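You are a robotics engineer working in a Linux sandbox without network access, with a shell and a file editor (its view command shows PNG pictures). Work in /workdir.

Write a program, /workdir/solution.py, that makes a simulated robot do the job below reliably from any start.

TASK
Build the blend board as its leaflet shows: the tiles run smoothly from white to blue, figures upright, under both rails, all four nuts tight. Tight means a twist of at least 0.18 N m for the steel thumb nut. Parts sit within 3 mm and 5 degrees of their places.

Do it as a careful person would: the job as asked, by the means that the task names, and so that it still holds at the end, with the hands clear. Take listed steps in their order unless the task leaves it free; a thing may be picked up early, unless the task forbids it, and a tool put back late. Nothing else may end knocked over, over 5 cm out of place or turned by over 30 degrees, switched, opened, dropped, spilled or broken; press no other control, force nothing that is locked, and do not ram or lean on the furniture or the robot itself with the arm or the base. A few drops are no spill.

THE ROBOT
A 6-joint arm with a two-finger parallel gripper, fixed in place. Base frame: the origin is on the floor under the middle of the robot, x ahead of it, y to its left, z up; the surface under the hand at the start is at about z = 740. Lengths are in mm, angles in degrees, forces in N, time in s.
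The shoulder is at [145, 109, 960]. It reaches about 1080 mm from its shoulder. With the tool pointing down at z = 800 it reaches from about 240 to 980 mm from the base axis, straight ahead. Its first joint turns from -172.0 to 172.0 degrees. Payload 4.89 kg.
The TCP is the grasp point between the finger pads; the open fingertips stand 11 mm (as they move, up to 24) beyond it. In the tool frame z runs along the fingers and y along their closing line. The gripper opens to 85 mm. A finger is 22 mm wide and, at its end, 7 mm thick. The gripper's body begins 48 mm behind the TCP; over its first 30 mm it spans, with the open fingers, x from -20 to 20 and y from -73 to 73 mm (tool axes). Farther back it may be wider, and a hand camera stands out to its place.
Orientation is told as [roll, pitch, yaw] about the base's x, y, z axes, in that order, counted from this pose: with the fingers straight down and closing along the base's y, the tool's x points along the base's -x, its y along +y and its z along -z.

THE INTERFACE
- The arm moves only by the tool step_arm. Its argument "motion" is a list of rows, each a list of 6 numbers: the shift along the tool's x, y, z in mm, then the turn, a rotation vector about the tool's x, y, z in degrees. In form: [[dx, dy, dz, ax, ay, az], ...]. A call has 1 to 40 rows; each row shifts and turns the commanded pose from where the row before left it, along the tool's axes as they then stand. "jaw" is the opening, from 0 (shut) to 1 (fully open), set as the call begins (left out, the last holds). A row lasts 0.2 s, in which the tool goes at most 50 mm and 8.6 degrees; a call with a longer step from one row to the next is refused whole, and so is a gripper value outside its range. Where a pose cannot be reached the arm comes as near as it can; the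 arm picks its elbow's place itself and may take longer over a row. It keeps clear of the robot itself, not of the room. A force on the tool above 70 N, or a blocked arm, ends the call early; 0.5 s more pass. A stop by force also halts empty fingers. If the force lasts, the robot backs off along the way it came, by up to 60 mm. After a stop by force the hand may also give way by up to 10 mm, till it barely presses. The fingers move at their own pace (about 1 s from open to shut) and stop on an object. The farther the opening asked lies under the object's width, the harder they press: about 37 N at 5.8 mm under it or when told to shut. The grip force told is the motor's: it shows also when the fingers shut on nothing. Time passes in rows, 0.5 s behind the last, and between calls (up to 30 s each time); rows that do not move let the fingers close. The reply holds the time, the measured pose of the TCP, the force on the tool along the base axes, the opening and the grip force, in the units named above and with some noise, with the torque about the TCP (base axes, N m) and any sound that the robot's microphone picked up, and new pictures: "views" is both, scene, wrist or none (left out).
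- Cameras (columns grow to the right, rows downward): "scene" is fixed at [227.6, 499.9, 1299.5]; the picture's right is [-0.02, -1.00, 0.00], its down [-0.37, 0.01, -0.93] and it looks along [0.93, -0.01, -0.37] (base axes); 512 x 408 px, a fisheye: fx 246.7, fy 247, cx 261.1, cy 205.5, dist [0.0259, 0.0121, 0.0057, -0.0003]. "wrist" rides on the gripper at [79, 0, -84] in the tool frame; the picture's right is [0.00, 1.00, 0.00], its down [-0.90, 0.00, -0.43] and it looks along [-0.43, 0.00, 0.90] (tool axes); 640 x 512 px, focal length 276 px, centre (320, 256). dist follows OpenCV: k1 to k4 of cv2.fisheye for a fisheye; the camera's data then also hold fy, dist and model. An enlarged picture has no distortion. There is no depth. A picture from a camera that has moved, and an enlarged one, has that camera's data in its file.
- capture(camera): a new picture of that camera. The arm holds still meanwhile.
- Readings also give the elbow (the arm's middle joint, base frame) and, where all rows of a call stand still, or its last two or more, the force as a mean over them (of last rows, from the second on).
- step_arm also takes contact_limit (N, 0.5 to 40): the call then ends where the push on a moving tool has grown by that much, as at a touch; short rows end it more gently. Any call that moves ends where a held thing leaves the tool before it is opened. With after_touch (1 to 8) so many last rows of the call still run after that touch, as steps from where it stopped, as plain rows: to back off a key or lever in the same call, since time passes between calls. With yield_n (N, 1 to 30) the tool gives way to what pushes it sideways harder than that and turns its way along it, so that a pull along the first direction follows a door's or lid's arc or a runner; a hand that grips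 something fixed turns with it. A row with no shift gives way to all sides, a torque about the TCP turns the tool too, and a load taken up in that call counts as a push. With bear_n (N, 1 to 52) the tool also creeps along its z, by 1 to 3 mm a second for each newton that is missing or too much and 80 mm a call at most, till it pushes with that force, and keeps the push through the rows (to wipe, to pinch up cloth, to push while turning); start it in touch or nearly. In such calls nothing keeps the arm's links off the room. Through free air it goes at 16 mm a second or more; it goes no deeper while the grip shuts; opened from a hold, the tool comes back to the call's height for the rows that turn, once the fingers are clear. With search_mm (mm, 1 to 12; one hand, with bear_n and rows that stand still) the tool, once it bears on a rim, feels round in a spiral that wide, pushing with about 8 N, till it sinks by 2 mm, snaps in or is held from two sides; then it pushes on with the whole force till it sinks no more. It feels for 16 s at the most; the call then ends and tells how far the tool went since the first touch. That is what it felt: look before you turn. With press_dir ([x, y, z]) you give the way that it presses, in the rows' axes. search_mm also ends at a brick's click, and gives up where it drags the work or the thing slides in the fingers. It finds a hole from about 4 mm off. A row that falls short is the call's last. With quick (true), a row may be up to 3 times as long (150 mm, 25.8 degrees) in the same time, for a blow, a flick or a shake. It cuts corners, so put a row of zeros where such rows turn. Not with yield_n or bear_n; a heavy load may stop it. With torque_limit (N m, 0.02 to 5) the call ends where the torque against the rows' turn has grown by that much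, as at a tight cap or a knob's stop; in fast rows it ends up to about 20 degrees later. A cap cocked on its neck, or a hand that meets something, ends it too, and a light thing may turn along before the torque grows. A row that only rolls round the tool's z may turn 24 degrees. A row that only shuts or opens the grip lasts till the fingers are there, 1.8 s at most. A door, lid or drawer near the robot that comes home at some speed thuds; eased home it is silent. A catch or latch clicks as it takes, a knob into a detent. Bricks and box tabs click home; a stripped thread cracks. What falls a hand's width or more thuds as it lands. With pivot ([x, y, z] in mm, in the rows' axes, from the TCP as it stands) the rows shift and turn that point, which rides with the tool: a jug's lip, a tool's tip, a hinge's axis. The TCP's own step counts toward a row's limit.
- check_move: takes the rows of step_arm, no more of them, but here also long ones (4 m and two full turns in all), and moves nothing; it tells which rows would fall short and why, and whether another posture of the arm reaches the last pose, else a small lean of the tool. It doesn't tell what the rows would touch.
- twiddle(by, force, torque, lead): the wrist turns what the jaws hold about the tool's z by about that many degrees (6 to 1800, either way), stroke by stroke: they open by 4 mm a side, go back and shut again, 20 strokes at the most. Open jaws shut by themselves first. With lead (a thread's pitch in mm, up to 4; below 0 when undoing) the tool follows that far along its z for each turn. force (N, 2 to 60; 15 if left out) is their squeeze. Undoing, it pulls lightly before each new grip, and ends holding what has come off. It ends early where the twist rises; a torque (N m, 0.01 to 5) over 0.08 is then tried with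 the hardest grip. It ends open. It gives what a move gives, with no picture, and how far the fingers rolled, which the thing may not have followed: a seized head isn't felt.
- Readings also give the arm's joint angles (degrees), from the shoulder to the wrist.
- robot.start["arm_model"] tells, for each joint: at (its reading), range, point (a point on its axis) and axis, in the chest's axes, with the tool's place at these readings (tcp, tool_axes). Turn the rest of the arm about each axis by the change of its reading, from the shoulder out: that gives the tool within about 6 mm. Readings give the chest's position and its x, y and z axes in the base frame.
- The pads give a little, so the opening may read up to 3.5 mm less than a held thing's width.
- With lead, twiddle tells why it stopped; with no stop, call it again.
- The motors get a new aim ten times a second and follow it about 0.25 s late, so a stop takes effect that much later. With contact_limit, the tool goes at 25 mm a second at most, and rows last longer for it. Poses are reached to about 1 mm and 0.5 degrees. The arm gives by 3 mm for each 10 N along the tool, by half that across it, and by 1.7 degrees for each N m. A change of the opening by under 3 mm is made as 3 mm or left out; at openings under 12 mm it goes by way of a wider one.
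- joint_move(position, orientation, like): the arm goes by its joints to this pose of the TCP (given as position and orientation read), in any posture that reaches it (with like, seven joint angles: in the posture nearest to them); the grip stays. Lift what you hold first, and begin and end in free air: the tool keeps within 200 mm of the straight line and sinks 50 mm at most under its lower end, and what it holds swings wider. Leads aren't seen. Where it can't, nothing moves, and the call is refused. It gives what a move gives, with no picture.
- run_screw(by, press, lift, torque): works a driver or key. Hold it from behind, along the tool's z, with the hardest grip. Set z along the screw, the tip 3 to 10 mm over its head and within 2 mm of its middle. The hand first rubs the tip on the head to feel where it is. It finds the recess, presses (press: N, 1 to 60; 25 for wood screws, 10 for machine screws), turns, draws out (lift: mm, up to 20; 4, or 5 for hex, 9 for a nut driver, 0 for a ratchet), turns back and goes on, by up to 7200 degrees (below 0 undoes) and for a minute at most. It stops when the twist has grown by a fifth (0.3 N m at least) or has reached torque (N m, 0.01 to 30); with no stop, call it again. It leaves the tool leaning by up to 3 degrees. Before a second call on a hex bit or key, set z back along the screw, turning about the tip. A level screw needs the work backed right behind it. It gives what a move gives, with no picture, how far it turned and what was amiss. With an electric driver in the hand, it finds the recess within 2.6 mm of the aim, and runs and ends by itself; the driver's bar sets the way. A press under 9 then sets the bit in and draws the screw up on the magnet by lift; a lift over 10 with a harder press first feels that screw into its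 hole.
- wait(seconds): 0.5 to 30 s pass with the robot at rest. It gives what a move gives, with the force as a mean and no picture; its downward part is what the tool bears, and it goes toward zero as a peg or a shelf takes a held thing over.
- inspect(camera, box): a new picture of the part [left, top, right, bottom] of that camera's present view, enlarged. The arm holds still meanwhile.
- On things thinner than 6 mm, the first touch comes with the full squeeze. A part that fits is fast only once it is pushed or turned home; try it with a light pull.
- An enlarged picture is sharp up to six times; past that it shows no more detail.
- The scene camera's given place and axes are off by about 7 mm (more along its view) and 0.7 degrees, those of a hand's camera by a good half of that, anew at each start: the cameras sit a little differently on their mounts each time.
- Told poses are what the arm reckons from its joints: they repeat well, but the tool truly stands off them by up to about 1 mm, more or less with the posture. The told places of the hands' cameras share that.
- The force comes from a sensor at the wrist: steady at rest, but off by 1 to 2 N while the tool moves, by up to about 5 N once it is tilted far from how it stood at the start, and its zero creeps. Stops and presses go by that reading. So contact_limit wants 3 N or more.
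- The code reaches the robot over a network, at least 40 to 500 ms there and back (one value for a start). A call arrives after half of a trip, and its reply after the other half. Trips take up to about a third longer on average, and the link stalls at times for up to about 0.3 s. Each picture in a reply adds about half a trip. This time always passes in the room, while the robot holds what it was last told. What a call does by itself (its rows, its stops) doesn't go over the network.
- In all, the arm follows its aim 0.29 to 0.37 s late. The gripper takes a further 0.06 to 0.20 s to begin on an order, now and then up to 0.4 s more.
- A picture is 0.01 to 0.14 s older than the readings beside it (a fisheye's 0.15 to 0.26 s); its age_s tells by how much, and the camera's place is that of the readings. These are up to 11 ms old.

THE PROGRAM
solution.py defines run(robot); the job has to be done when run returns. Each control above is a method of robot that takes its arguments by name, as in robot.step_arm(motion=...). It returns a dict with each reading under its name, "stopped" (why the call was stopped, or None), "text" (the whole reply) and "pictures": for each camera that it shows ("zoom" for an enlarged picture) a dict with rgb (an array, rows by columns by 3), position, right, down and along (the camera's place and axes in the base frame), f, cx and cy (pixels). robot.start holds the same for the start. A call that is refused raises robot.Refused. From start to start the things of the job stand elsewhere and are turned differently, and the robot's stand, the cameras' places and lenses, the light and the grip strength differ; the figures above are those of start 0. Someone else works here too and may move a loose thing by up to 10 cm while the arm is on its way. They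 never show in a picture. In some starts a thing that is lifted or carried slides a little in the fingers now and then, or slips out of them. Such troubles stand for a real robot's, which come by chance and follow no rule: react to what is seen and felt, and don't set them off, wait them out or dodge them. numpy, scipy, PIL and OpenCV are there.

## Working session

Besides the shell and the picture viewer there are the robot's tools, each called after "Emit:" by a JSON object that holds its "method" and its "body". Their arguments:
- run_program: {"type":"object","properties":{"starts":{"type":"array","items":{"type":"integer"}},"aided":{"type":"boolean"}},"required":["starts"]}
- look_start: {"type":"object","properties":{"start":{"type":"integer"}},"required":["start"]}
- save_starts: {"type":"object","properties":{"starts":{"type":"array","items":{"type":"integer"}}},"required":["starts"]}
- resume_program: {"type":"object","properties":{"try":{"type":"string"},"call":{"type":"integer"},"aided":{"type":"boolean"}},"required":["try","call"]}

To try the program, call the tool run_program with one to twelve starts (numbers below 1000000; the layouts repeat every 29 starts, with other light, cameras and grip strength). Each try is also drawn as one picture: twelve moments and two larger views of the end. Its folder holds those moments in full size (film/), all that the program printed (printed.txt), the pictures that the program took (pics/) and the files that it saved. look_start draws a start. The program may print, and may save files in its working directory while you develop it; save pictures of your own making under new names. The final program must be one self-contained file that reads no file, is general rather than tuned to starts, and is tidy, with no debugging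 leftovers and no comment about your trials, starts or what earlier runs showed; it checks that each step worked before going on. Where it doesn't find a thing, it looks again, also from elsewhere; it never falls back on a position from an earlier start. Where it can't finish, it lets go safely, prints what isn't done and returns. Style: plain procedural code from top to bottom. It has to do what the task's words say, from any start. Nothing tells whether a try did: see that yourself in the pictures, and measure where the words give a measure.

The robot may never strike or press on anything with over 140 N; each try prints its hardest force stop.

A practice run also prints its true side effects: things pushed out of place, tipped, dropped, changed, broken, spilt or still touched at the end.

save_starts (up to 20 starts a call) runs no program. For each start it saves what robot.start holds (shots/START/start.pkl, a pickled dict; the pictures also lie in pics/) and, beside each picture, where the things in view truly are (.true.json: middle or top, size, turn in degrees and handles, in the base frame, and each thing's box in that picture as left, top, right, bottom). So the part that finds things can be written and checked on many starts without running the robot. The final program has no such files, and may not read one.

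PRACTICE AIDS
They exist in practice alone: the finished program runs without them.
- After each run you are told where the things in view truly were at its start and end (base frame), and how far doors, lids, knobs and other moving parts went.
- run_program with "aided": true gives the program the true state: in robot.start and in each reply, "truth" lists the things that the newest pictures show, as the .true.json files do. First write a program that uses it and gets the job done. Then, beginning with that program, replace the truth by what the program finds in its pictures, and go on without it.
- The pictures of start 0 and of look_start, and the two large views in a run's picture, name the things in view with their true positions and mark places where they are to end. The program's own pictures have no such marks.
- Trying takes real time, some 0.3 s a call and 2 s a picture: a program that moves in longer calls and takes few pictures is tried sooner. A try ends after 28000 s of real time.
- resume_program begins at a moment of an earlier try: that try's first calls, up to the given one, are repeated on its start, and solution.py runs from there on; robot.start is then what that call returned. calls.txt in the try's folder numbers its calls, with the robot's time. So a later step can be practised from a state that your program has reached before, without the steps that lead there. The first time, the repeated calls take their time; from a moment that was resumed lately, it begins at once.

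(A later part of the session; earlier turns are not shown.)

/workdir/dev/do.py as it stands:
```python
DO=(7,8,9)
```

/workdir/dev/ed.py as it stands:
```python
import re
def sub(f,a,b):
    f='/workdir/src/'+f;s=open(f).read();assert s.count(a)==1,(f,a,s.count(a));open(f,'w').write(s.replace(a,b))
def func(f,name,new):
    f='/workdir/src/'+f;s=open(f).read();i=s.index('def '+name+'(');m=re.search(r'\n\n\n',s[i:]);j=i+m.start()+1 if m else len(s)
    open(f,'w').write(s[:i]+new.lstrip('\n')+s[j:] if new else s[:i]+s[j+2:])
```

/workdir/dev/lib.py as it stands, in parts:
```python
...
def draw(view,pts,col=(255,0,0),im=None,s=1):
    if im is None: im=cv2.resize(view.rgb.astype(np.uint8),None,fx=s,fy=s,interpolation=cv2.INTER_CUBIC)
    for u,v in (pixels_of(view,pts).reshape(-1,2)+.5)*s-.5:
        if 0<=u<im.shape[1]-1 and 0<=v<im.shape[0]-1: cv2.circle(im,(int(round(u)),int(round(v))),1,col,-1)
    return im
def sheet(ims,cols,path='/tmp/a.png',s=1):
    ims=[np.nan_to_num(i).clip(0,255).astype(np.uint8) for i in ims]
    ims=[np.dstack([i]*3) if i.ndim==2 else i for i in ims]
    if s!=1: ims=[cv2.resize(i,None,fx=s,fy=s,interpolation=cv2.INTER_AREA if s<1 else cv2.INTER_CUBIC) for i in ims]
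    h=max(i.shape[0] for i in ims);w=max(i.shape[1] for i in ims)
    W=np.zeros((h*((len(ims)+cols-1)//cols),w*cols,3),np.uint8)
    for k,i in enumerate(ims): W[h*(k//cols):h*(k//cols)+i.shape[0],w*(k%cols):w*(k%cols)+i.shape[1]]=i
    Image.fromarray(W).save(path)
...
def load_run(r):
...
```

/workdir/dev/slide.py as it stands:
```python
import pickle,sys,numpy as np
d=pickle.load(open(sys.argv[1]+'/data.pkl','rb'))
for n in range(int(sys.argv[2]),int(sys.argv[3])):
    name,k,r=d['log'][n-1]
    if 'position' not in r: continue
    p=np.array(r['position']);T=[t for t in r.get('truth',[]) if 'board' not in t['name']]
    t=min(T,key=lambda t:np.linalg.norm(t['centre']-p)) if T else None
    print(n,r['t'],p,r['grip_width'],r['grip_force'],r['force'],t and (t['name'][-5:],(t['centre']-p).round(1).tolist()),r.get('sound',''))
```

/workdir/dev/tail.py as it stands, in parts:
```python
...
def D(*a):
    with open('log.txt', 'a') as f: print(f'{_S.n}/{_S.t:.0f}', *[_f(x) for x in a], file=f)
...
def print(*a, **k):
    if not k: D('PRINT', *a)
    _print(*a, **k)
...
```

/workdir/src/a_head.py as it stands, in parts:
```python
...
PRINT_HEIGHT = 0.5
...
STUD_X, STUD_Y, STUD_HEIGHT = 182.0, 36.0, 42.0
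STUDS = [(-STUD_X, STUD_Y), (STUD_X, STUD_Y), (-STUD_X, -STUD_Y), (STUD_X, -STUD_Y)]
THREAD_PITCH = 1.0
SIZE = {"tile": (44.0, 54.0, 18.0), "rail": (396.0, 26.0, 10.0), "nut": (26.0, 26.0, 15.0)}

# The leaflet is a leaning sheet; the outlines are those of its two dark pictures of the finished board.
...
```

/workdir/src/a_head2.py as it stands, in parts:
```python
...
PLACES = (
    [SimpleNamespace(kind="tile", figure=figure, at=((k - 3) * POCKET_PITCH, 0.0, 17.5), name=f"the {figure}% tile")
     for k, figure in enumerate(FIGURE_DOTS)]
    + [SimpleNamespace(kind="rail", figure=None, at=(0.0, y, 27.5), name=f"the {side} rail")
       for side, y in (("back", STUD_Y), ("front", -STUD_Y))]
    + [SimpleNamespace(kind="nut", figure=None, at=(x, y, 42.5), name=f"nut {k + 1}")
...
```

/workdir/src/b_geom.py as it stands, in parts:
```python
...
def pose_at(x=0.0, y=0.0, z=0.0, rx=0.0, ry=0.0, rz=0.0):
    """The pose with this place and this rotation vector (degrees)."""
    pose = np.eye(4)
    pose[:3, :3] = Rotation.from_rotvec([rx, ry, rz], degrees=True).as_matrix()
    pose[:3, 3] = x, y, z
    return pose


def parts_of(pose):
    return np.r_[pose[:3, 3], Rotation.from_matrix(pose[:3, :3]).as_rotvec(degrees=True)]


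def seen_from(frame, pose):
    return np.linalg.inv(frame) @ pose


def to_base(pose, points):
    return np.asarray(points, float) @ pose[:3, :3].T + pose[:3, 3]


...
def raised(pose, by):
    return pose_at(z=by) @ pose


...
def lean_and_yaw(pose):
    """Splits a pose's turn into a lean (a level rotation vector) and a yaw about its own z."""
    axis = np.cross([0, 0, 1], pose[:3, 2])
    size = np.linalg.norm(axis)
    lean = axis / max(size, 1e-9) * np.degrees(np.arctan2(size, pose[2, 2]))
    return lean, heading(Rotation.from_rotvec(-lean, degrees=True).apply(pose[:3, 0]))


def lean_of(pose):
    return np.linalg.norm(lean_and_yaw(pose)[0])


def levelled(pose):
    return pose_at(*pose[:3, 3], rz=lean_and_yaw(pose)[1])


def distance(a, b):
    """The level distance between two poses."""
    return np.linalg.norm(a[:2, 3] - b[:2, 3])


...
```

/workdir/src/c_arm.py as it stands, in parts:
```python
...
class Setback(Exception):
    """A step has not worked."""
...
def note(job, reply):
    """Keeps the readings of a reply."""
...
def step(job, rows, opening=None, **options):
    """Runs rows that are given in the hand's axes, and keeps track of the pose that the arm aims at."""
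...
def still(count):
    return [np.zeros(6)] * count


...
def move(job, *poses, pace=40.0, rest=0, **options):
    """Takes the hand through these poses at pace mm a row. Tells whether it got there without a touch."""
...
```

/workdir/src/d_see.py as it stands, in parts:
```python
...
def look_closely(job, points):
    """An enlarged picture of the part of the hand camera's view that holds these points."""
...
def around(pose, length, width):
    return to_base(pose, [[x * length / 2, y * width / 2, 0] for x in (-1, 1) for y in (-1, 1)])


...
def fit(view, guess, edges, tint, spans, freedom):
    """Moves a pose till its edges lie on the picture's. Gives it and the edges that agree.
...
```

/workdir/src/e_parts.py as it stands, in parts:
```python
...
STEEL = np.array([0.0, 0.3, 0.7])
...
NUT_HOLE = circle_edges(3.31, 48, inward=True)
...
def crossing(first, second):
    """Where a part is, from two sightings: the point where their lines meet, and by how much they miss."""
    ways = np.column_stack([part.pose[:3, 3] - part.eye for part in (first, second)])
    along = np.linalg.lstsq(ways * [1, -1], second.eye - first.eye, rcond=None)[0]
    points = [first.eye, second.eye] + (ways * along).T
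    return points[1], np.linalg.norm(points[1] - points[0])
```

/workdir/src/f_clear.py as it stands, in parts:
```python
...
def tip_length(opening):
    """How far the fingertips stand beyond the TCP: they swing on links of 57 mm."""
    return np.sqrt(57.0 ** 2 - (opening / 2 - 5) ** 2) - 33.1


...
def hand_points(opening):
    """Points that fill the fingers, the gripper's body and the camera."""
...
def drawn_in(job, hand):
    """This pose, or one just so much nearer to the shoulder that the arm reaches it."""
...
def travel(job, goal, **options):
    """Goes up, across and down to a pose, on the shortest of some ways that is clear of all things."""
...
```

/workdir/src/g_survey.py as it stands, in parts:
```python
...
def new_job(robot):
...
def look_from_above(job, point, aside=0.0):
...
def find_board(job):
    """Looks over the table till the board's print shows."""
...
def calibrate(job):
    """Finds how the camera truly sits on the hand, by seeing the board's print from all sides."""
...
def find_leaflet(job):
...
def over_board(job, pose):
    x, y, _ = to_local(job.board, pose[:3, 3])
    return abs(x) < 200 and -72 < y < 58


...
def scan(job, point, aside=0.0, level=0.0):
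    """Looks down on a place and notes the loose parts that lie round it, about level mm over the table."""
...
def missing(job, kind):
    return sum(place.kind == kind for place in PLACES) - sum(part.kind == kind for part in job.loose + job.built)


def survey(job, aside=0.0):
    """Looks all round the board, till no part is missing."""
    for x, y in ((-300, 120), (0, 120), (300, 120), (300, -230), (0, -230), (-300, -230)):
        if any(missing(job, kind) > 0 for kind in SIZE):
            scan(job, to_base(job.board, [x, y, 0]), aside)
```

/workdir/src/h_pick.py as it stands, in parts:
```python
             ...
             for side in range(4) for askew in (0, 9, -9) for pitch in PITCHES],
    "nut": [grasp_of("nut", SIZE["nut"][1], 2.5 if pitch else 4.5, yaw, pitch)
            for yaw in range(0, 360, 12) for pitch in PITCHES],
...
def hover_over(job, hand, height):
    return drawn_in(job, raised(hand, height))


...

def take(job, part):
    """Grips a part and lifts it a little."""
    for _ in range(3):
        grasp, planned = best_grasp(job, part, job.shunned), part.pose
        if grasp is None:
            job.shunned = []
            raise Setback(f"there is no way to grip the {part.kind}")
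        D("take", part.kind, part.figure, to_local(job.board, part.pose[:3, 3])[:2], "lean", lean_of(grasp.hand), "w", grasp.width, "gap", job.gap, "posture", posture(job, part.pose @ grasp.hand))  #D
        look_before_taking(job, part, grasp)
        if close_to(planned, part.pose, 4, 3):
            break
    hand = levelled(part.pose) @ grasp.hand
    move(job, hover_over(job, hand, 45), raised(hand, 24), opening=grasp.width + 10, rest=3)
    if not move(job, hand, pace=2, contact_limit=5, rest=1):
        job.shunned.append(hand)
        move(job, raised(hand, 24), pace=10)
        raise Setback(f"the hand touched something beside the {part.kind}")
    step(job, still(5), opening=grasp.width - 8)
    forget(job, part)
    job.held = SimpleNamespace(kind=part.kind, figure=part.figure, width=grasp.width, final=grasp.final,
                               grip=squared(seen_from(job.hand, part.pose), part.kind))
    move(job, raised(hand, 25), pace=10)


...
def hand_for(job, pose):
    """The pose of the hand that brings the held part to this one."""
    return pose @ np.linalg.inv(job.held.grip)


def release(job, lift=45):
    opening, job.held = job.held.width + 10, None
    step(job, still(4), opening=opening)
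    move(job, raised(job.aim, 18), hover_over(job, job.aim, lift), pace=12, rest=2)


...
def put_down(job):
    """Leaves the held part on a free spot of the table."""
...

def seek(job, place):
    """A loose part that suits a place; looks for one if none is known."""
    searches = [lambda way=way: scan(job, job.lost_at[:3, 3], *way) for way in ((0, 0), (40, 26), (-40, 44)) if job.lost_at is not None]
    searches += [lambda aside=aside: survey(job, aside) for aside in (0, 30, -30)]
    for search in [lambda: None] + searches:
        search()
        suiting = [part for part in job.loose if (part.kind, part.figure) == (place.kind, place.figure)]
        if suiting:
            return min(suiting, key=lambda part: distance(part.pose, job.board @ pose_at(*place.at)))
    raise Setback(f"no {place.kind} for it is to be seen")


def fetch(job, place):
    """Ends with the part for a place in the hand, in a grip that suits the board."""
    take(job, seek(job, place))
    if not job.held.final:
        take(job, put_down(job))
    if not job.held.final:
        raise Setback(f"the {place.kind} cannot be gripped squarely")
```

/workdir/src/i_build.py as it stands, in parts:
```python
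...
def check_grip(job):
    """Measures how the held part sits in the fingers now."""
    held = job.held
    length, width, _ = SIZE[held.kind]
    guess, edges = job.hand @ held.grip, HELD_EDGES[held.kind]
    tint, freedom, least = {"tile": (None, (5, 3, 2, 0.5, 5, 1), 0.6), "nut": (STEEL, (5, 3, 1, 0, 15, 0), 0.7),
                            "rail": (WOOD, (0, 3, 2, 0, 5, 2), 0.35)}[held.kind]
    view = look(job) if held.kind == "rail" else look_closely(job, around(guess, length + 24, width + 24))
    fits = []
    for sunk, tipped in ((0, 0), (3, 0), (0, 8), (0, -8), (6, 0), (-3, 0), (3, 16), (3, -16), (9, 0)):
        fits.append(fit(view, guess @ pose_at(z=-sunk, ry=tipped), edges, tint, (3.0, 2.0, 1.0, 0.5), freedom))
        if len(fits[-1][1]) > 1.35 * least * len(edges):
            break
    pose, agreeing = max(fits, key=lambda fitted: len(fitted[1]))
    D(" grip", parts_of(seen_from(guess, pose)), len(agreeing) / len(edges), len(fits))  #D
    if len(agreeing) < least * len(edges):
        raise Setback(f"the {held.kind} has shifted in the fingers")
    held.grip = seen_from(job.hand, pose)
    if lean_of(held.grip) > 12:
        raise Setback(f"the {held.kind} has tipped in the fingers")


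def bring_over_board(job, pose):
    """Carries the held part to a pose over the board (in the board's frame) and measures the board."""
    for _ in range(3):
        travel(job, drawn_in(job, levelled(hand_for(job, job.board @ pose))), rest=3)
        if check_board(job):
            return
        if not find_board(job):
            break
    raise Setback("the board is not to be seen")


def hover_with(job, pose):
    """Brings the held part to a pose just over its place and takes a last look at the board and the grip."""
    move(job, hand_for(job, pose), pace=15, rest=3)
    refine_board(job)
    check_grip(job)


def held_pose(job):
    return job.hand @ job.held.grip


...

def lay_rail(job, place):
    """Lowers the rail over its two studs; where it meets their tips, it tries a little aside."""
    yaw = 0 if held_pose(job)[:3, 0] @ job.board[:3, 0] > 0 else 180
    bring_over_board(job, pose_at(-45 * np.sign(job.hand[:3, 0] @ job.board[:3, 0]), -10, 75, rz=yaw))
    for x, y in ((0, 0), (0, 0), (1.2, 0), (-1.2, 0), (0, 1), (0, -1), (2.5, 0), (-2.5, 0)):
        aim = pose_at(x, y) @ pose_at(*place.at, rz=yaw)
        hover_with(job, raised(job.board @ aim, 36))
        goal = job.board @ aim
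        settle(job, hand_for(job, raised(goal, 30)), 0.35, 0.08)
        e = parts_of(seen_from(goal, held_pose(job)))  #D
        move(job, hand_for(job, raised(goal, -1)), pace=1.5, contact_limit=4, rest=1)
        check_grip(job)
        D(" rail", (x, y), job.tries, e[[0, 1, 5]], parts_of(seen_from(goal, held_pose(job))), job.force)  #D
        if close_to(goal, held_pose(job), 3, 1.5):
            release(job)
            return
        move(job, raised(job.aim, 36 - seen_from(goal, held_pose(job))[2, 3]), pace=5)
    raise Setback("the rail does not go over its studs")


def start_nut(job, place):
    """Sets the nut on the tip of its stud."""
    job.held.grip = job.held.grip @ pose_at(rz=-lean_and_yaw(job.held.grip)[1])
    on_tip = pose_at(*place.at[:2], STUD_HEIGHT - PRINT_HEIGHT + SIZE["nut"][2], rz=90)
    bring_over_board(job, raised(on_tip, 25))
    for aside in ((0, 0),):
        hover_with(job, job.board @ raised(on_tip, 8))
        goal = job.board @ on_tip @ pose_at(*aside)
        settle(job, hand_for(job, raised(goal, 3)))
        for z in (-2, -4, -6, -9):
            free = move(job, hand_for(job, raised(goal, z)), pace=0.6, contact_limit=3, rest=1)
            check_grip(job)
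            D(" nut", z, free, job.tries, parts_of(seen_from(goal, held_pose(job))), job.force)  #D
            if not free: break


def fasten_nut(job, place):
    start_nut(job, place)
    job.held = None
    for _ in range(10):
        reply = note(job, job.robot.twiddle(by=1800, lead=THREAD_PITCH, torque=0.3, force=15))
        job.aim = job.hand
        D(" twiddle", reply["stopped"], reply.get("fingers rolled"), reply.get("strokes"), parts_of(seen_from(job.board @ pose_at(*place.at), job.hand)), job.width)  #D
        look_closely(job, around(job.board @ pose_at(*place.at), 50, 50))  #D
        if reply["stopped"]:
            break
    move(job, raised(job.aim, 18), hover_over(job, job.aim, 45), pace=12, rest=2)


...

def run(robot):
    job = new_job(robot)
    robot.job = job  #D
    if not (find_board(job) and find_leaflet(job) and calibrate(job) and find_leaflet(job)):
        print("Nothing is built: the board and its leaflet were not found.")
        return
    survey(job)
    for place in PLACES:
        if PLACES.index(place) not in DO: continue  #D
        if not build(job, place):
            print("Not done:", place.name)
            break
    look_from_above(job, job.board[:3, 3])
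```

```bash
cd /workdir; grep -v " scan" runs/011_start24/log.txt | tail -n +4; for s in 19 11 22 1; do echo == $s;  grep -E " rail | nut |twiddle|TEXT|tight|END" runs/011_start$s/log.txt | grep -v scan| cut -c1-130; done; echo == 5; tail -n +16 runs/011_start5/log.txt | head -24
```

```text
49/79 take rail None [-35.2 131] lean 6.00 w 26.0 gap 25.3 posture [-4.43 -89 9.79]
57/101  board [-0.09 -0.24 0.30 0.11] 140 96
59/104  refine [-0.07 0.50 -0.01 -0.05] 261
60/104  grip [-0.00 -1.05 3.35 -0.00 -2.43 -0.26] 0.78 1
70/120  grip [0.00 0.05 -2.34 0.00 0.42 0.35] 0.87 1
70/120  rail [0 0] 8 [-0.29 0.06 -0.04] [0.83 0.14 1.91 0.11 0.09 0.21] [-0.50 -0.20 1.20]
72/126 take rail None [-73 -126] lean 0.00 w 26.0 gap 17.4 posture [-2.22 83 234]
80/147  board [0.40 -0.17 0.11 -0.09] 181 109
82/150  refine [-0.29 0.15 -0.37 0.06] 358
83/150  grip [0.00 0.86 1.71 -0.00 -0.81 0.11] 0.77 1
91/164  grip [0.00 0.13 0.80 0.00 -0.83 0.04] 0.82 1
91/164  rail [0 0] 6 [0.03 -0.03 -0.03] [0.13 0.42 2.54 -0.00 -1.14 0.00] [-0.40 0.90 1.00]
93/169 take nut None [-373 140] lean 32.0 w 26.0 gap 29.0 posture [13.2 167 7.77]
97/175  sight [0.71 0.86] dz 1.51 miss 0.19
104/196  put down [-210 -285] -0.40
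106/201 take nut None [-210 -285] lean 0.00 w 26.0 gap 41.7 posture [12.0 -4.00 343]
110/210  sight [0.67 0.80] dz 0.89 miss 0.11
116/226  board [-0.14 -0.12 0.27 -0.07] 179 83
118/228  refine [0.14 -0.24 0.02 0.00] 371
119/228  grip [-0.48 0.41 -0.08 0.00 0.11 0.00] 1.00 1
122/233  grip [0.09 -0.17 -0.27 -0.00 -0.02 -0.00] 1.00 1
122/233  nut -2 True 1 [0.58 -0.36 -1.76 0.20 -0.01 -0.18] [0.50 0.50 0.00]
124/235  grip [0.71 0.20 -0.11 -0.00 -0.33 0.00] 1.00 1
124/235  nut -4 True 1 [1.09 -0.17 -3.77 0.20 -0.33 -0.18] [0.30 0.60 0.30]
126/238  grip [-0.30 -0.18 -0.08 0.00 -0.22 0.00] 1.00 1
126/238  nut -6 True 1 [0.08 -0.15 -6.06 0.30 -0.05 -0.18] [-0.10 0.80 -0.20]
128/240  grip [-0.13 0.28 -0.03 0.00 0.35 -0.00] 1.00 1
128/240  nut -9 False 1 [-0.04 0.01 -8.99 0.20 0.30 -0.18] [-0.80 0.00 -0.80]
129/308  twiddle None 1040 7 [0.12 -0.88 13.4 -0.06 0.37 -49.7] 37.8
131/374  twiddle None 900 6 [0.25 -1.58 9.97 0.75 0.90 -49.2] 37.8
133/411  twiddle the twist at the wrist rose to the torque asked for 251 4 [0.33 -1.08 9.67 1.03 -0.38 91] 37.8
138/419 END real 437 cpu 13.6
== 19
52/76 take rail None [1.02 116] lean 2.00 w 26.0 gap 12.4 posture [-15.3 75 8.93]
68/109  rail [0 0] 3 [0.08 -0.18 -0.01] [-0.08 0.08 1.46 0.00 1.09 0.05] [-0.70 -0.10 0.80]
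70/114 take rail None [-38.4 -121] lean 0.00 w 26.0 gap 13.0 posture [-19.1 71 242]
93/153  rail [0 0] 10 [-0.04 0.26 -0.06] [0.46 0.20 1.13 0.10 1.22 -0.11] [-0.60 -0.20 3.20]
95/158 take nut None [-360 0.80] lean 0.00 w 26.0 gap 42.4 posture [7.67 80 122]
111/184  nut -2 True 1 [0.17 0.20 -3.30 0.20 0.11 -0.18] [-0.60 -0.20 0.60]
113/187  nut -4 True 1 [0.48 -0.13 -5.95 0.20 -0.53 -0.18] [-0.40 0.20 -0.20]
115/189  nut -6 True 1 [0.23 0.05 -7.28 -0.10 0.26 -0.18] [-0.50 -0.50 0.00]
117/190  nut -9 False 1 [0.23 -0.11 -9.09 0.00 0.66 -0.18] [0.00 -1.00 0.80]
118/255  twiddle None 1060 7 [1.22 -0.12 15.5 -0.54 -0.40 -70] 38.4
120/318  twiddle None 900 6 [1.11 0.80 13.5 -1.20 0.33 -70] 38.4
122/352  twiddle the twist at the wrist rose to the torque asked for 230 4 [0.71 0.84 12.8 -0.27 1.15 116] 38.4
127/360 END real 415 cpu 13.7
== 11
52/75 take rail None [-39.4 97] lean 0.00 w 26.0 gap 7.26 posture [-28.3 -73 54]
75/115  rail [0 0] 10 [0.27 0.05 0.15] [0.20 0.20 2.81 0.20 1.04 -0.04] [-0.60 0.40 0.20]
77/120 take rail None [-28.7 -122] lean 0.00 w 26.0 gap 14.7 posture [-23.4 -71 252]
94/150  rail [0 0] 4 [-0.00 0.03 -0.00] [-0.11 -0.35 2.40 0.20 0.99 0.10] [-0.20 0.40 1.40]
96/154 take nut None [-312 -103] lean 0.00 w 26.0 gap 37.9 posture [-5.96 -74 45.7]
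115/186  nut -2 True 4 [0.05 0.50 -3.57 0.20 0.34 -0.08] [-0.10 -0.10 0.30]
117/188  nut -4 True 4 [-0.05 0.46 -4.68 0.20 0.07 -0.08] [-0.10 0.60 -0.30]
119/190  nut -6 True 4 [0.46 0.28 -5.79 0.20 -0.12 -0.08] [0.30 0.40 -0.20]
121/192  nut -9 False 4 [0.10 0.27 -9.18 0.10 0.06 -0.08] [-1.40 -1.70 -1.30]
122/256  twiddle None 1020 7 [-1.48 -0.60 18.0 -0.37 -0.21 -30.4] 38.7
124/318  twiddle None 900 6 [-0.72 0.34 15.8 -0.64 -0.04 -30.6] 38.7
126/399  twiddle the twist at the wrist rose to the torque asked for 501 9 [-0.55 -1.22 14.5 0.12 -0.05 136] 39.6
131/407 END real 419 cpu 13.7
== 22
50/84 take rail None [-32.8 130] lean 4.00 w 26.0 gap 15.0 posture [-16.3 78 7.84]
70/127  rail [0 0] 7 [0.06 -0.07 0.01] [-0.23 0.17 2.47 0.00 1.32 -0.02] [0.00 0.00 0.60]
72/133 take rail None [-4.03 -158] lean 0.00 w 26.0 gap 4.86 posture [-25.9 64 269]
90/168  rail [0 0] 5 [-0.11 -0.03 -0.06] [-0.25 -0.11 1.63 -0.10 0.69 -0.08] [0.10 -0.40 2.60]
92/174 take nut None [-293 -49.4] lean 0.00 w 26.0 gap 34.5 posture [-0.34 4.76 172]
110/206  nut -2 True 3 [0.37 0.41 -2.92 -0.20 0.38 0.06] [0.40 -0.40 0.00]
112/209  nut -4 True 3 [0.66 0.25 -4.78 -0.50 -0.50 0.06] [-0.30 0.30 -0.60]
114/212  nut -6 True 3 [0.90 -0.01 -6.42 -0.20 -0.46 0.07] [0.20 0.10 -0.40]
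116/214  nut -9 False 3 [0.49 -0.10 -9.70 -0.10 0.59 0.07] [-0.10 -0.60 0.10]
117/280  twiddle None 1060 7 [-0.81 -0.54 15.1 0.08 -0.44 -70] 38.4
119/345  twiddle None 900 6 [-0.61 -0.35 11.5 -0.44 -0.08 -70] 38.4
121/414  twiddle the twist at the wrist rose to the torque asked for 376 8 [-0.61 -0.05 11.3 0.00 0.00 67] 38.4
126/422 END real 425 cpu 12.9
== 1
50/81 take rail None [-30.5 128] lean 0.00 w 26.0 gap 26.5 posture [-10.7 68 17.8]
66/116  rail [0 0] 3 [-0.16 0.21 0.04] [-0.62 0.24 1.94 0.20 -2.01 0.19] [-0.20 0.00 1.10]
74/130  rail [0 0] 2 [-0.11 -0.33 -0.06] [0.75 -0.37 3.28 0.01 -0.56 -0.17] [0.40 0.00 1.20]
81/142  rail [1.20 0] 1 [0.05 -0.05 -0.04] [-0.09 0.49 3.25 -0.19 -0.60 -0.10] [-0.30 0.90 1.10]
94/159  rail [-1.20 0] 7 [-0.04 -0.08 -0.06] [0.63 0.17 23.0 -0.29 0.01 -0.11] [0.40 -1.00 -0.30]
107/178  rail [0 1] 7 [-0.09 -0.02 0.00] [-0.02 0.75 15.2 -0.29 2.76 -0.27] [-0.10 -0.20 1.80]
119/196  rail [0 -1] 6 [0.10 0.06 -0.01] [0.09 0.41 1.69 0.10 -1.95 0.06] [0.40 0.40 1.40]
135/218  rail [2.50 0] 10 [-0.46 0.08 0.32] [-0.37 -0.07 25.8 -0.09 -1.85 0.34] [-0.50 0.00 0.90]
148/235  rail [-2.50 0] 7 [-0.18 0.20 -0.01] [0.41 0.15 26.8 0.41 -0.91 -0.11] [0.10 1.00 1.40]
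149/237 PRINT the back rail: the rail does not go over its studs
154/252 take rail None [7.04 -147] lean 0.00 w 26.0 gap 31.9 posture [-18.2 70 293]
177/293  rail [0 0] 10 [-0.07 -0.23 0.37] [-0.09 0.30 2.56 -0.00 -0.82 0.13] [0.10 -0.50 2.40]
179/298 take rail None [30.0 -300] lean 0.00 w 26.0 gap 24.1 posture [-26.3 65 446]
198/335  rail [0 0] 6 [-0.10 0.02 0.07] [-0.49 0.24 1.64 0.00 -2.01 0.12] [-0.30 0.10 1.50]
214/360  rail [0 0] 10 [0.06 0.42 0.30] [-0.19 -0.10 1.42 -0.00 -2.07 -0.09] [-0.20 0.30 0.50]
223/372  rail [1.20 0] 3 [0.24 0.06 0.01] [-0.36 0.36 24.1 0.01 -0.85 -0.07] [-0.70 -0.40 -0.50]
239/393  rail [-1.20 0] 10 [-0.08 0.40 -0.31] [0.40 0.64 23.3 0.01 0.74 -0.47] [-0.40 -1.60 -0.50]
255/417  rail [0 1] 10 [0.01 -0.01 0.05] [-0.31 -0.35 2.02 0.20 -2.01 0.18] [-0.10 0.20 0.90]
271/442  rail [0 -1] 10 [-0.02 0.23 0.14] [0.41 0.20 1.69 0.10 -1.92 0.24] [-0.20 0.40 0.70]
279/452  rail [2.50 0] 2 [-0.08 -0.20 -0.07] [-0.12 0.12 25.5 -0.10 -1.69 -0.06] [-0.20 0.20 0.50]
295/472  rail [-2.50 0] 10 [0.63 -0.24 -0.20] [0.54 0.72 25.3 -0.10 -1.63 -0.29] [-0.30 -0.80 1.10]
296/474 PRINT the front rail: the rail does not go over its studs
301/488 take rail None [30.0 -150] lean 0.00 w 26.0 gap 35.3 posture [-20.3 71 294]
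315/516  rail [0 0] 1 [0.19 0.10 0.07] [-0.35 0.47 1.76 0.00 -2.07 0.04] [-0.20 -0.10 0.90]
323/530  rail [0 0] 2 [0.24 -0.01 -0.07] [0.75 0.15 2.50 -0.09 -0.77 -0.22] [-0.20 1.00 1.10]
325/535 take nut None [-343 -140] lean 0.00 w 26.0 gap 55 posture [12.7 43.8 223]
346/571  nut -2 True 6 [0.11 0.03 -2.27 0.10 -0.85 0.05] [-0.60 -0.10 0.20]
348/573  nut -4 True 6 [0.12 -0.17 -4.60 0.20 -0.56 0.05] [-0.30 0.40 0.20]
350/576  nut -6 True 6 [0.13 0.42 -6.82 0.00 -0.17 0.05] [-0.30 -2.00 0.30]
352/578  nut -9 False 6 [-0.25 -0.07 -8.29 -0.00 0.59 0.05] [-1.70 -0.90 1.00]
353/644  twiddle None 1050 7 [-1.35 -0.28 18.2 0.53 0.30 -60] 38.4
355/707  twiddle None 900 6 [-1.04 -0.87 17.1 0.48 0.21 -60] 38.4
357/776  twiddle the twist at the wrist rose to the torque asked for 448 8 [-1.24 -0.98 17.4 0.44 0.18 -172] 38.4
362/786 END real 746 cpu 16.5
== 5
49/75  scan tile 0.94 [-306 -245] 80 True
50/75  scan nut 0.80 [-261 -117] None True
50/75 take rail None [-18.7 122] lean 6.00 w 26.0 gap 19.0 posture [-10.8 78 16.3]
57/96 STOP stopped in row 15: the held thing left the tool; the commanded pose is now the measured one None
57/96 PRINT the back rail: the rail is not in the fingers
57/96 SETBACK
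57/96 take rail None [49.3 -120] lean 0.00 w 26.0 gap 12.8 posture [-18.1 71 234]
65/113  board [0.03 0.01 0.43 -0.01] 179 98
67/116  refine [-0.02 -0.03 -0.02 -0.03] 259
68/116  grip [0.00 -0.21 0.70 -0.00 0.56 0.14] 0.68 1
71/123  grip [0.00 0.06 1.18 -0.00 -1.73 -0.03] 0.93 1
71/123  rail [0 0] 1 [-0.08 0.00 -0.05] [-0.30 0.18 1.57 0.00 -1.17 0.02] [-0.30 -0.20 2.10]
78/138  scan rail 1.00 [-42.7 0.67] None True
79/138  scan tile 0.83 [-279 -236] 80 True
80/138  scan tile 0.70 [-285 66] 95 True
81/138  scan nut 0.89 [-69 -186] None False
82/138  scan nut 0.78 [-240 -118] None False
82/138 PRINT the front rail: there is no way to grip the rail
82/138 SETBACK
82/138 PRINT the front rail: there is no way to grip the rail
82/138 SETBACK
82/138 PRINT the front rail: there is no way to grip the rail
82/138 SETBACK
82/138 PRINT the front rail: there is no way to grip the rail
```

```bash
cd /workdir; python3 dev/slide.py runs/011_start5 53 59; python3 dev/slide.py runs/011_start24 52 59; python3 - <<'E'
exec(open('dev/lib.py').read())
R=load_run('011_start5');Q=load_run('011_start1')
sheet([R.view(78).rgb,Q.view(66).rgb,Q.view(107).rgb,Q.view(362).rgb],2)
E
```

```text
53 84.1 [995.8 -35.9 791.2] 36.3 0.1 [0.1, 0.1, -0.7] (' rail', [0.2, -0.1, -46.2]) 
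54 88.1 [996.2 -35.7 767.2] 36.3 0.0 [0.0, 0.0, -0.6] (' rail', [-0.2, -0.3, -22.2]) 
55 90.5 [996.2 -35.7 767.4] 26.4 43.8 [-0.3, -0.2, -0.6] (' rail', [1.8, -0.3, -22.4]) 
56 92.2 [996.4 -35.6 792.2] 26.4 43.8 [0.4, 0.2, -1.7] (' rail', [2.6, -0.4, -22.2]) 
57 95.5 [867.4   1.9 855.6] 18.3 0.7 [0.3, 0.4, -0.8] (' rail', [12.6, -3.9, -84.6]) 
58 98.0 [748.8 -35.1 935. ] 85.2 0.0 [0.8, 0.5, -1.3] (' rail', [1.2, -49.9, -190.0]) 
52 88.0 [999.7  61.6 793.5] 35.9 0.0 [0.2, 0.1, 0.8] (' rail', [-0.7, 0.4, -48.5]) 
53 92.0 [999.9  61.2 770.2] 35.9 0.2 [0.0, -0.2, 0.4] (' rail', [-0.9, 0.8, -25.2]) 
54 94.4 [999.8  61.2 770.3] 26.1 36.0 [-0.6, -0.1, 3.0] (' rail', [2.2, -0.2, -25.3]) 
55 96.2 [998.8  61.4 792.6] 26.1 36.0 [-0.6, 0.0, -1.0] (' rail', [2.2, 0.6, -25.6]) 
56 100.7 [856.8 -14.1 857.2] 26.1 35.7 [0.6, -0.1, 0.0] (' rail', [-0.8, 0.1, -25.2]) 
58 103.8 [904.4  29.6 845.3] 26.1 35.9 [-0.1, 0.2, -0.6] (' rail', [-0.4, 0.4, -25.3]) 
```

View /tmp/a.png

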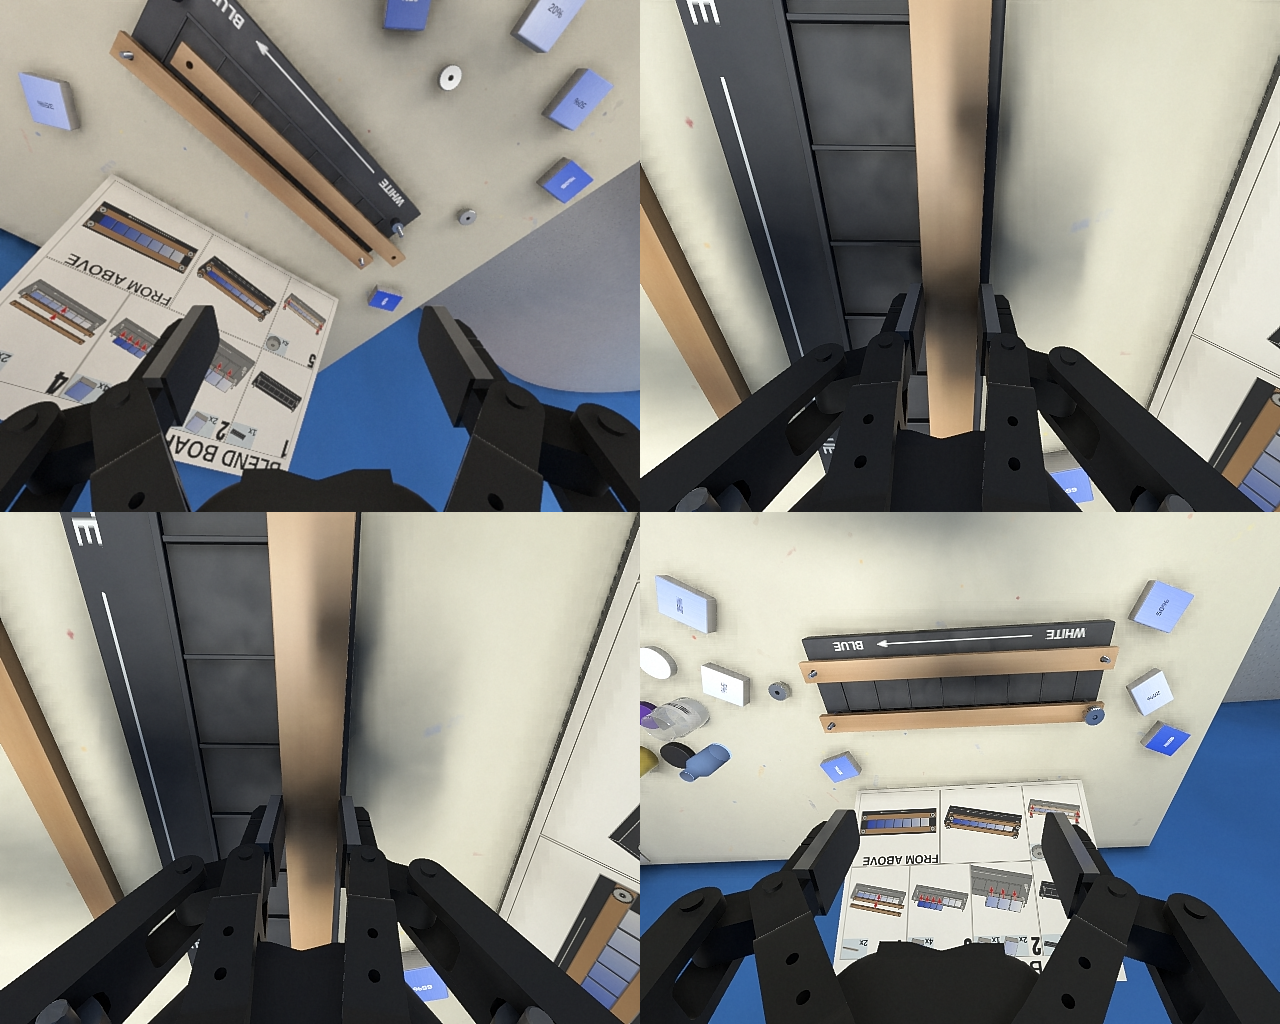

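```bash
cd /workdir; python3 - <<'E'
exec(open('dev/lib.py').read())
keys=set();ims=[]
for s in (19,11,24,1,22,5):
    R=load_run(f'011_start{s}');print(s,R.job.table.round(1),R.job.board[2,3].round(1),parts_of(R.job.mount))
    for l in R.log: keys|=set(l[2])
    goal=R.job.board@pose_at(-182,36,42.5)
    for n in [int(l.split('/')[0])+1 for l in R.lines if 'twiddle' in l]:
        v=R.view(n)
        F=[fit(v,raised(goal,z),NUT_HOLE,STEEL,(2,.8,.4),(.5,.5,3,0,0,0)) for z in (0,2,4,6)]
        p,a=max(F,key=lambda f:len(f[1]));part=SimpleNamespace(pose=p,eye=v.camera[:3,3])
        c,m=crossing(SimpleNamespace(pose=goal,eye=raised(goal,100)[:3,3]),part)
        print('   ',parts_of(seen_from(goal,p))[:3],[len(f[1]) for f in F],(c[2]-goal[2,3]).round(2),m.round(2))
    ims.append(draw(v,to_base(p,a[:,:3])))
print(keys);sheet(ims[:5],5,s=.5)
E
```

```text
19 740.0 762.9 [0.27 3.69 1.05 0.23 0.3  0.25]
    [ 0.   -0.58  2.83] [48, 48, 48, 48] 3.56 0.19
    [ 0.13 -0.45  0.45] [48, 48, 48, 0] 1.06 0.01
    [-0.2   0.11 -0.97] [48, 48, 0, 0] -0.71 0.13
11 740.0 763.0 [ 1.13 -3.15 -1.6  -0.11 -0.34  0.35]
    [-0.09 -0.76  2.54] [44, 44, 44, 15] 2.93 0.69
    [-0.22 -0.77  0.31] [45, 44, 12, 11] 0.6 0.76
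    [-0.63 -0.52 -1.09] [48, 48, 0, 10] -0.99 0.81
24 740.8 763.6 [-2.48  3.08 -5.18 -0.01 -0.1   0.42]
    [ 0.31 -0.2   3.25] [38, 40, 40, 40] 3.72 0.09
    [ 0.3  -0.18  0.4 ] [48, 48, 48, 12] 0.85 0.09
    [-0.03 -0.03 -0.68] [48, 48, 0, 0] -0.72 0.03
1 740.1 762.8 [ 3.92  1.62 -7.61  0.14 -0.01 -0.81]
    [-0.11 -0.39  3.  ] [40, 40, 40, 40] 3.4 0.28
    [ 0.04 -0.38  0.86] [48, 48, 48, 11] 1.35 0.14
    [-0.14 -0.8  -0.14] [48, 48, 0, 0] 0.16 0.79
22 740.0 763.2 [ 0.44  0.11 -1.18  0.02 -0.28 -0.12]
    [ 0.14 -0.4   2.36] [41, 41, 41, 10] 2.9 0.01
    [ 0.34 -0.22 -0.11] [48, 48, 0, 12] 0.3 0.24
    [ 0.35  0.18 -1.26] [48, 48, 0, 0] -0.88 0.25
5 739.9 762.8 [ 0.02 -0.48  4.13 -0.43  0.01 -0.16]
{'5.87 times; it has an f, cx and cy of its own', '4.00 times; it has an f, cx and cy of its own', 'chest axes', '4.34 times; it has an f, cx and cy of its own', 'stopped in row 15', '5.00 times; it has an f, cx and cy of its own', '3.81 times; it has an f, cx and cy of its own', 'strokes', '5.04 times; it has an f, cx and cy of its own', '5.22 times; it has an f, cx and cy of its own', '4.23 times; it has an f, cx and cy of its own', '4.20 times; it has an f, cx and cy of its own', 'stopped', 'orientation', '4.97 times; it has an f, cx and cy of its own', 'stopped in row 21', '5.57 times; it has an f, cx and cy of its own', 'position', '5.28 times; it has an f, cx and cy of its own', 'stopped in row 23', 't', '4.92 times; it has an f, cx and cy of its own', '5.39 times; it has an f, cx and cy of its own', '3.74 times; it has an f, cx and cy of its own', '5.38 times; it has an f, cx and cy of its own', 'grip_width', '5.12 times; it has an f, cx and cy of its own', "joints allow a turn about the tool's z of", 'stopped in row 7', '4.24 times; it has an f, cx and cy of its own',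 'stopped in row 9', '5.66 times; it has an f, cx and cy of its own', '5.07 times; it has an f, cx and cy of its own', 'stopped in row 8', '5.82 times; it has an f, cx and cy of its own', '5.61 times; it has an f, cx and cy of its own', 'stopped in row 22', '4.74 times; it has an f, cx and cy of its own', '5.25 times; it has an f, cx and cy of its own', 'wrist_torque', 'elbow', '5.20 times; it has an f, cx and cy of its own', 'joint angles', '5.89 times; it has an f, cx and cy of its own', '4.96 times; it has an f, cx and cy of its own', '5.29 times; it has an f, cx and cy of its own', '4.41 times; it has an f, cx and cy of its own', '3.66 times; it has an f, cx and cy of its own', 'taken', '4.78 times; it has an f, cx and cy of its own', '5.51 times; it has an f, cx and cy of its own', 'stopped in row 4', '5.63 times; it has an f, cx and cy of its own', '4.85 times; it has an f, cx and cy of its own', 'stopped in row 24', 'force', '3.93 times; it has an f, cx and cy of its own', '4.27 times; it has an f, cx and cy of its own', 'mean force', 'chest position', '4.38 times; it has an f, cx and cy of its own', '5.52 times; it has an f, cx and cy of its own', '4.16 times; it has an f, cx and cy of its own', '4.30 times; it has an f, cx and cy of its own', '4.49 times; it has an f, cx and cy of its own', 'grip_force', '5.16 times; it has an f, cx and cy of its own', '5.69 times; it has an f, cx and cy of its own', '4.67 times; it has an f, cx and cy of its own', '4.57 times; it has an f, cx and cy of its own', 'truth', 'fingers rolled', '4.05 times; it has an f, cx and cy of its own', '4.54 times; it has an f, cx and cy of its own', '5.08 times; it has an f, cx and cy of its own'}
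```

View /tmp/a.png

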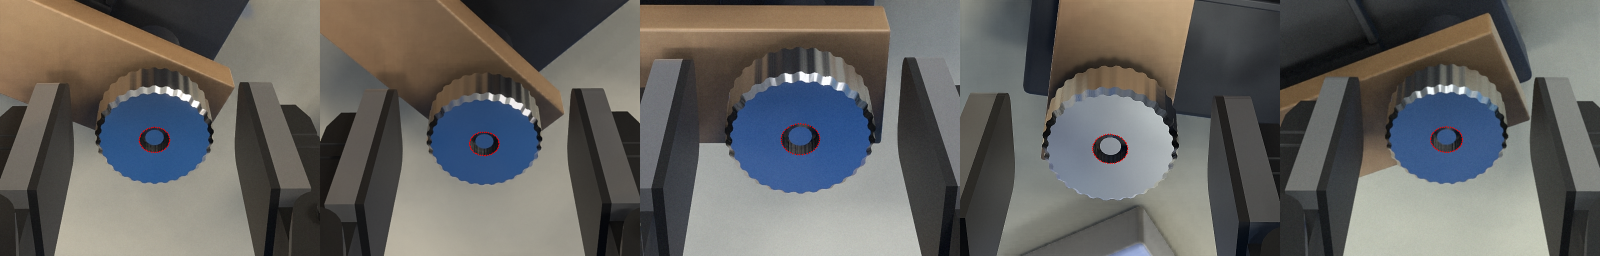

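```bash
cd /workdir; python3 - <<'E'
import sys;sys.path.insert(0,'dev')
from ed import *
func('c_arm.py','settle','''
def settle(job, hand, shift, turn):
    """Comes to a pose more exactly than one move does. The joints ignore tiny steps, so each try starts afresh."""
    for slack in np.linspace(1, 2.5, 12):
        move(job, pose_at(-2, 2, 3) @ hand @ pose_at(rx=0.6, ry=0.4, rz=0.8), hand, rest=1)
        error = parts_of(seen_from(hand, job.hand))
        if np.hypot(*error[:2]) < shift * slack and abs(error[5]) < turn * slack:
            break
        job.aim = job.aim @ pose_at(*0.4 * error)
    job.tries = slack  #D
''')
sub('h_pick.py','''    if not move(job, hand, pace=2, contact_limit=5, rest=1):
        job.shunned.append(hand)
        move(job, raised(hand, 24), pace=10)
        raise Setback(f"the hand touched something beside the {part.kind}")
''','''    if not reach_down(job, part, hand):
        job.shunned.append(hand)
        move(job, raised(hand, 24), pace=10)
        raise Setback(f"the hand touched something beside the {part.kind}")
''')
sub('h_pick.py','''def take(job''','''def reach_down(job, part, hand):
    """Lowers the open fingers round a part. A rail is so thin that they feel for what it lies on."""
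    if part.kind != "rail":
        move(job, hand, pace=2, contact_limit=4, rest=1)
        return job.hand[2, 3] < hand[2, 3] + 3
    if not move(job, raised(hand, 3), pace=2, contact_limit=4):
        return False
    if not move(job, raised(hand, -6), pace=0.6, contact_limit=3, rest=1):
        floor = to_base(job.hand, hand_points(job.width))[:, 2].min()
        D(" floor", floor + SIZE["rail"][2] - part.pose[2, 3], job.force)  #D
        part.pose[2, 3] = floor + SIZE["rail"][2]
        move(job, raised(job.hand, 2.0), rest=1)
    return True


def take(job''')
sub('h_pick.py','2.5 if pitch else 4.5','3.0')
func('h_pick.py','seek','''
def seek(job, place):
    """A loose part that suits a place. One that has gone astray is looked for, and taken, before the others."""
    def suiting():
        return [part for part in job.loose if (part.kind, part.figure) == (place.kind, place.figure)]

    if job.lost_at is not None:
        for aside, level in ((0, 0), (40, 26), (-40, 44)):
            if missing(job, place.kind) > 0:
                scan(job, job.lost_at[:3, 3], aside, level)
    for aside in (0, 30, -30):
        if not suiting():
            survey(job, aside)
    if not suiting():
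        raise Setback(f"no {place.kind} for it is to be seen")
    near, job.lost_at = job.board @ pose_at(*place.at) if job.lost_at is None else job.lost_at, None
    return min(suiting(), key=lambda part: (not over_board(job, part.pose), distance(part.pose, near)))
''')
sub('i_build.py','''    held.grip = seen_from(job.hand, pose)
''','''    if held.kind == "rail":
        pose = guess @ pose_at(*parts_of(seen_from(guess, pose)) * [0, 1, 0, 0, 0, 1])
    held.grip = seen_from(job.hand, pose)
''')
func('i_build.py','lay_rail','''
def lay_rail(job, place):
    """Lowers the rail over its two studs; where it meets their tips, it tries a little aside."""
    yaw = 0 if held_pose(job)[:3, 0] @ job.board[:3, 0] > 0 else 180
    bring_over_board(job, pose_at(-45 * np.sign(job.hand[:3, 0] @ job.board[:3, 0]), -10, 68, rz=yaw))
    for x, y in ((0, 0), (0, 0), (1.0, 0), (-1.0, 0)):
        aim = pose_at(x, y) @ pose_at(*place.at, rz=yaw)
        hover_with(job, raised(job.board @ aim, 38))
        goal = job.board @ aim
        settle(job, hand_for(job, raised(goal, 33)), 0.35, 0.11)
        e = parts_of(seen_from(goal, held_pose(job)))  #D
        move(job, hand_for(job, raised(goal, -1)), pace=1.5, contact_limit=4, rest=1)
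        above = seen_from(goal, held_pose(job))[2, 3]
        D(" rail", (x, y), job.tries, e[[0, 1, 5]], above, job.force)  #D
        if above < 8:
            release(job)
            return
        move(job, raised(job.aim, 52 - above), pace=5)
        if above < 21:
            break
    raise Setback("the rail does not go over its studs")
''')
func('i_build.py','start_nut','''
def start_nut(job, place):
    """Slips the nut over the end of its stud and gives it its first turn."""
    job.held.grip = job.held.grip @ pose_at(rz=-lean_and_yaw(job.held.grip)[1])
    on_tip = pose_at(*place.at[:2], STUD_HEIGHT - PRINT_HEIGHT + SIZE["nut"][2], rz=90)
    bring_over_board(job, raised(on_tip, 25))
    for x, y in ((0, 0), (0, 0), (1.0, 0), (-1.0, 0), (0, 0.9), (0, -0.9)):
        hover_with(job, job.board @ raised(on_tip, 12))
        goal = job.board @ on_tip @ pose_at(x, y)
        settle(job, hand_for(job, raised(goal, 5)), 0.3, 1.0)
        move(job, hand_for(job, raised(goal, -9.5)), pace=0.7, contact_limit=3, rest=1)
        check_grip(job)
        D(" nut", (x, y), job.tries, parts_of(seen_from(goal, held_pose(job))), job.force)  #D
        if held_pose(job)[2, 3] < goal[2, 3] - 5 and lean_of(held_pose(job)) < 5:
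            job.held = None
            turn_nut(job, 360)
            return
        move(job, raised(job.aim, 10), pace=4)
    raise Setback("the nut does not go over its stud")
''')
func('i_build.py','fasten_nut','''
def turn_nut(job, by):
    """Turns the nut between the fingers. Tells whether the twist has risen to the one asked for."""
    reply = note(job, job.robot.twiddle(by=by, lead=THREAD_PITCH, torque=NUT_TORQUE))
    job.aim = job.hand
    D(" twiddle", reply["stopped"], reply.get("fingers rolled"), reply.get("strokes"), job.width)  #D
    return "rose to the torque" in (reply["stopped"] or "")


def nut_on_stud(job, place):
    """The pose of the nut that sits on this stud, as the camera sees it now."""
    seat = job.board @ pose_at(*place.at)
    view = look_closely(job, around(seat, 50, 50))
    fits = [fit(view, raised(seat, z), NUT_HOLE, STEEL, (2.0, 0.8, 0.4), (1, 1, 3, 0, 0, 0)) for z in (0, 3, 6, 9)]
    pose, agreeing = max(fits, key=lambda fitted: len(fitted[1]))
    point, miss = crossing(SimpleNamespace(pose=seat, eye=raised(seat, 100)[:3, 3]),
                           SimpleNamespace(pose=pose, eye=view.camera[:3, 3]))
    D(" on stud", point[2] - seat[2, 3], miss, len(agreeing))  #D
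    if len(agreeing) < 0.55 * len(NUT_HOLE) or miss > 3:
        raise Setback("the nut is not to be seen on its stud")
    return pose_at(*point)


def tighten_nut(job, place):
    """Runs a started nut down till it is tight on the rail."""
    grasp_height = tip_length(SIZE["nut"][1]) - 9.5
    if distance(job.hand, job.board @ pose_at(*place.at)) > 5:
        bring_over_board(job, raised(pose_at(*place.at, rz=90), 55))
        step(job, still(3), opening=SIZE["nut"][1] + 12)
    for _ in range(8):
        hand = raised(nut_on_stud(job, place), grasp_height) @ pose_at(rz=lean_and_yaw(job.hand)[1])
        if not move(job, raised(hand, 4), hand, pace=2.5, contact_limit=5, rest=1):
            raise Setback("the hand touched something beside the nut")
        if turn_nut(job, 1080):
            if nut_on_stud(job, place)[2, 3] > to_base(job.board, place.at)[2] + 1.8:
                raise Setback("the nut binds before it is down")
            move(job, raised(job.aim, 18), hover_over(job, job.aim, 45), pace=12)
            return
    raise Setback("the nut does not get tight")
''')
sub('i_build.py','''    """Carries the held part to a pose over the board (in the board's frame) and measures the board."""
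    for _ in range(3):
        travel(job, drawn_in(job, levelled(hand_for(job, job.board @ pose))), rest=3)''','''    """Takes the held part, or else the hand, to a pose in the board's frame and measures the board from there."""
    for _ in range(3):
        hand = hand_for(job, job.board @ pose) if job.held else job.board @ pose
        travel(job, drawn_in(job, levelled(hand)), rest=3)''')
func('i_build.py','build','''
def add_part(job, place):
    fetch(job, place)
    {"tile": lay_tile, "rail": lay_rail, "nut": start_nut}[place.kind](job, place)
    job.built.append(SimpleNamespace(kind=place.kind, place=place, pose=job.board @ pose_at(*place.at)))


def attempt(job, action, place):
    """Does a step, beginning it again after a setback. Tells whether it is done."""
    for _ in range(8):
        try:
            if job.held:
                put_down(job)
            action(job, place)
            return True
        except Setback as setback:
            print(f"{place.name}: {setback}")
    return False
''')
func('i_build.py','run','''
def run(robot):
    job = new_job(robot)
    robot.job = job  #D
    if not (find_board(job) and find_leaflet(job) and calibrate(job) and find_leaflet(job)):
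        print("Nothing is built: the board and its leaflet were not found.")
        return
    survey(job)
    for place in PLACES:
        if PLACES.index(place) not in DO: continue  #D
        if not attempt(job, add_part, place) or place.kind == "nut" and TIGHT and not attempt(job, tighten_nut, place):
            print("Not done:", place.name)
            break
    else:
        for place in PLACES[9:] * TIGHT:
            attempt(job, tighten_nut, place)
    look_from_above(job, job.board[:3, 3])
''')
sub('a_head.py','THREAD_PITCH = 1.0\n','THREAD_PITCH = 1.0\nNUT_TORQUE = 0.3\n')
E
echo 'DO=range(13);TIGHT=1' > dev/do.py; dev/build.sh dev/tail.py dev/do.py
```

```text
(no output)
```

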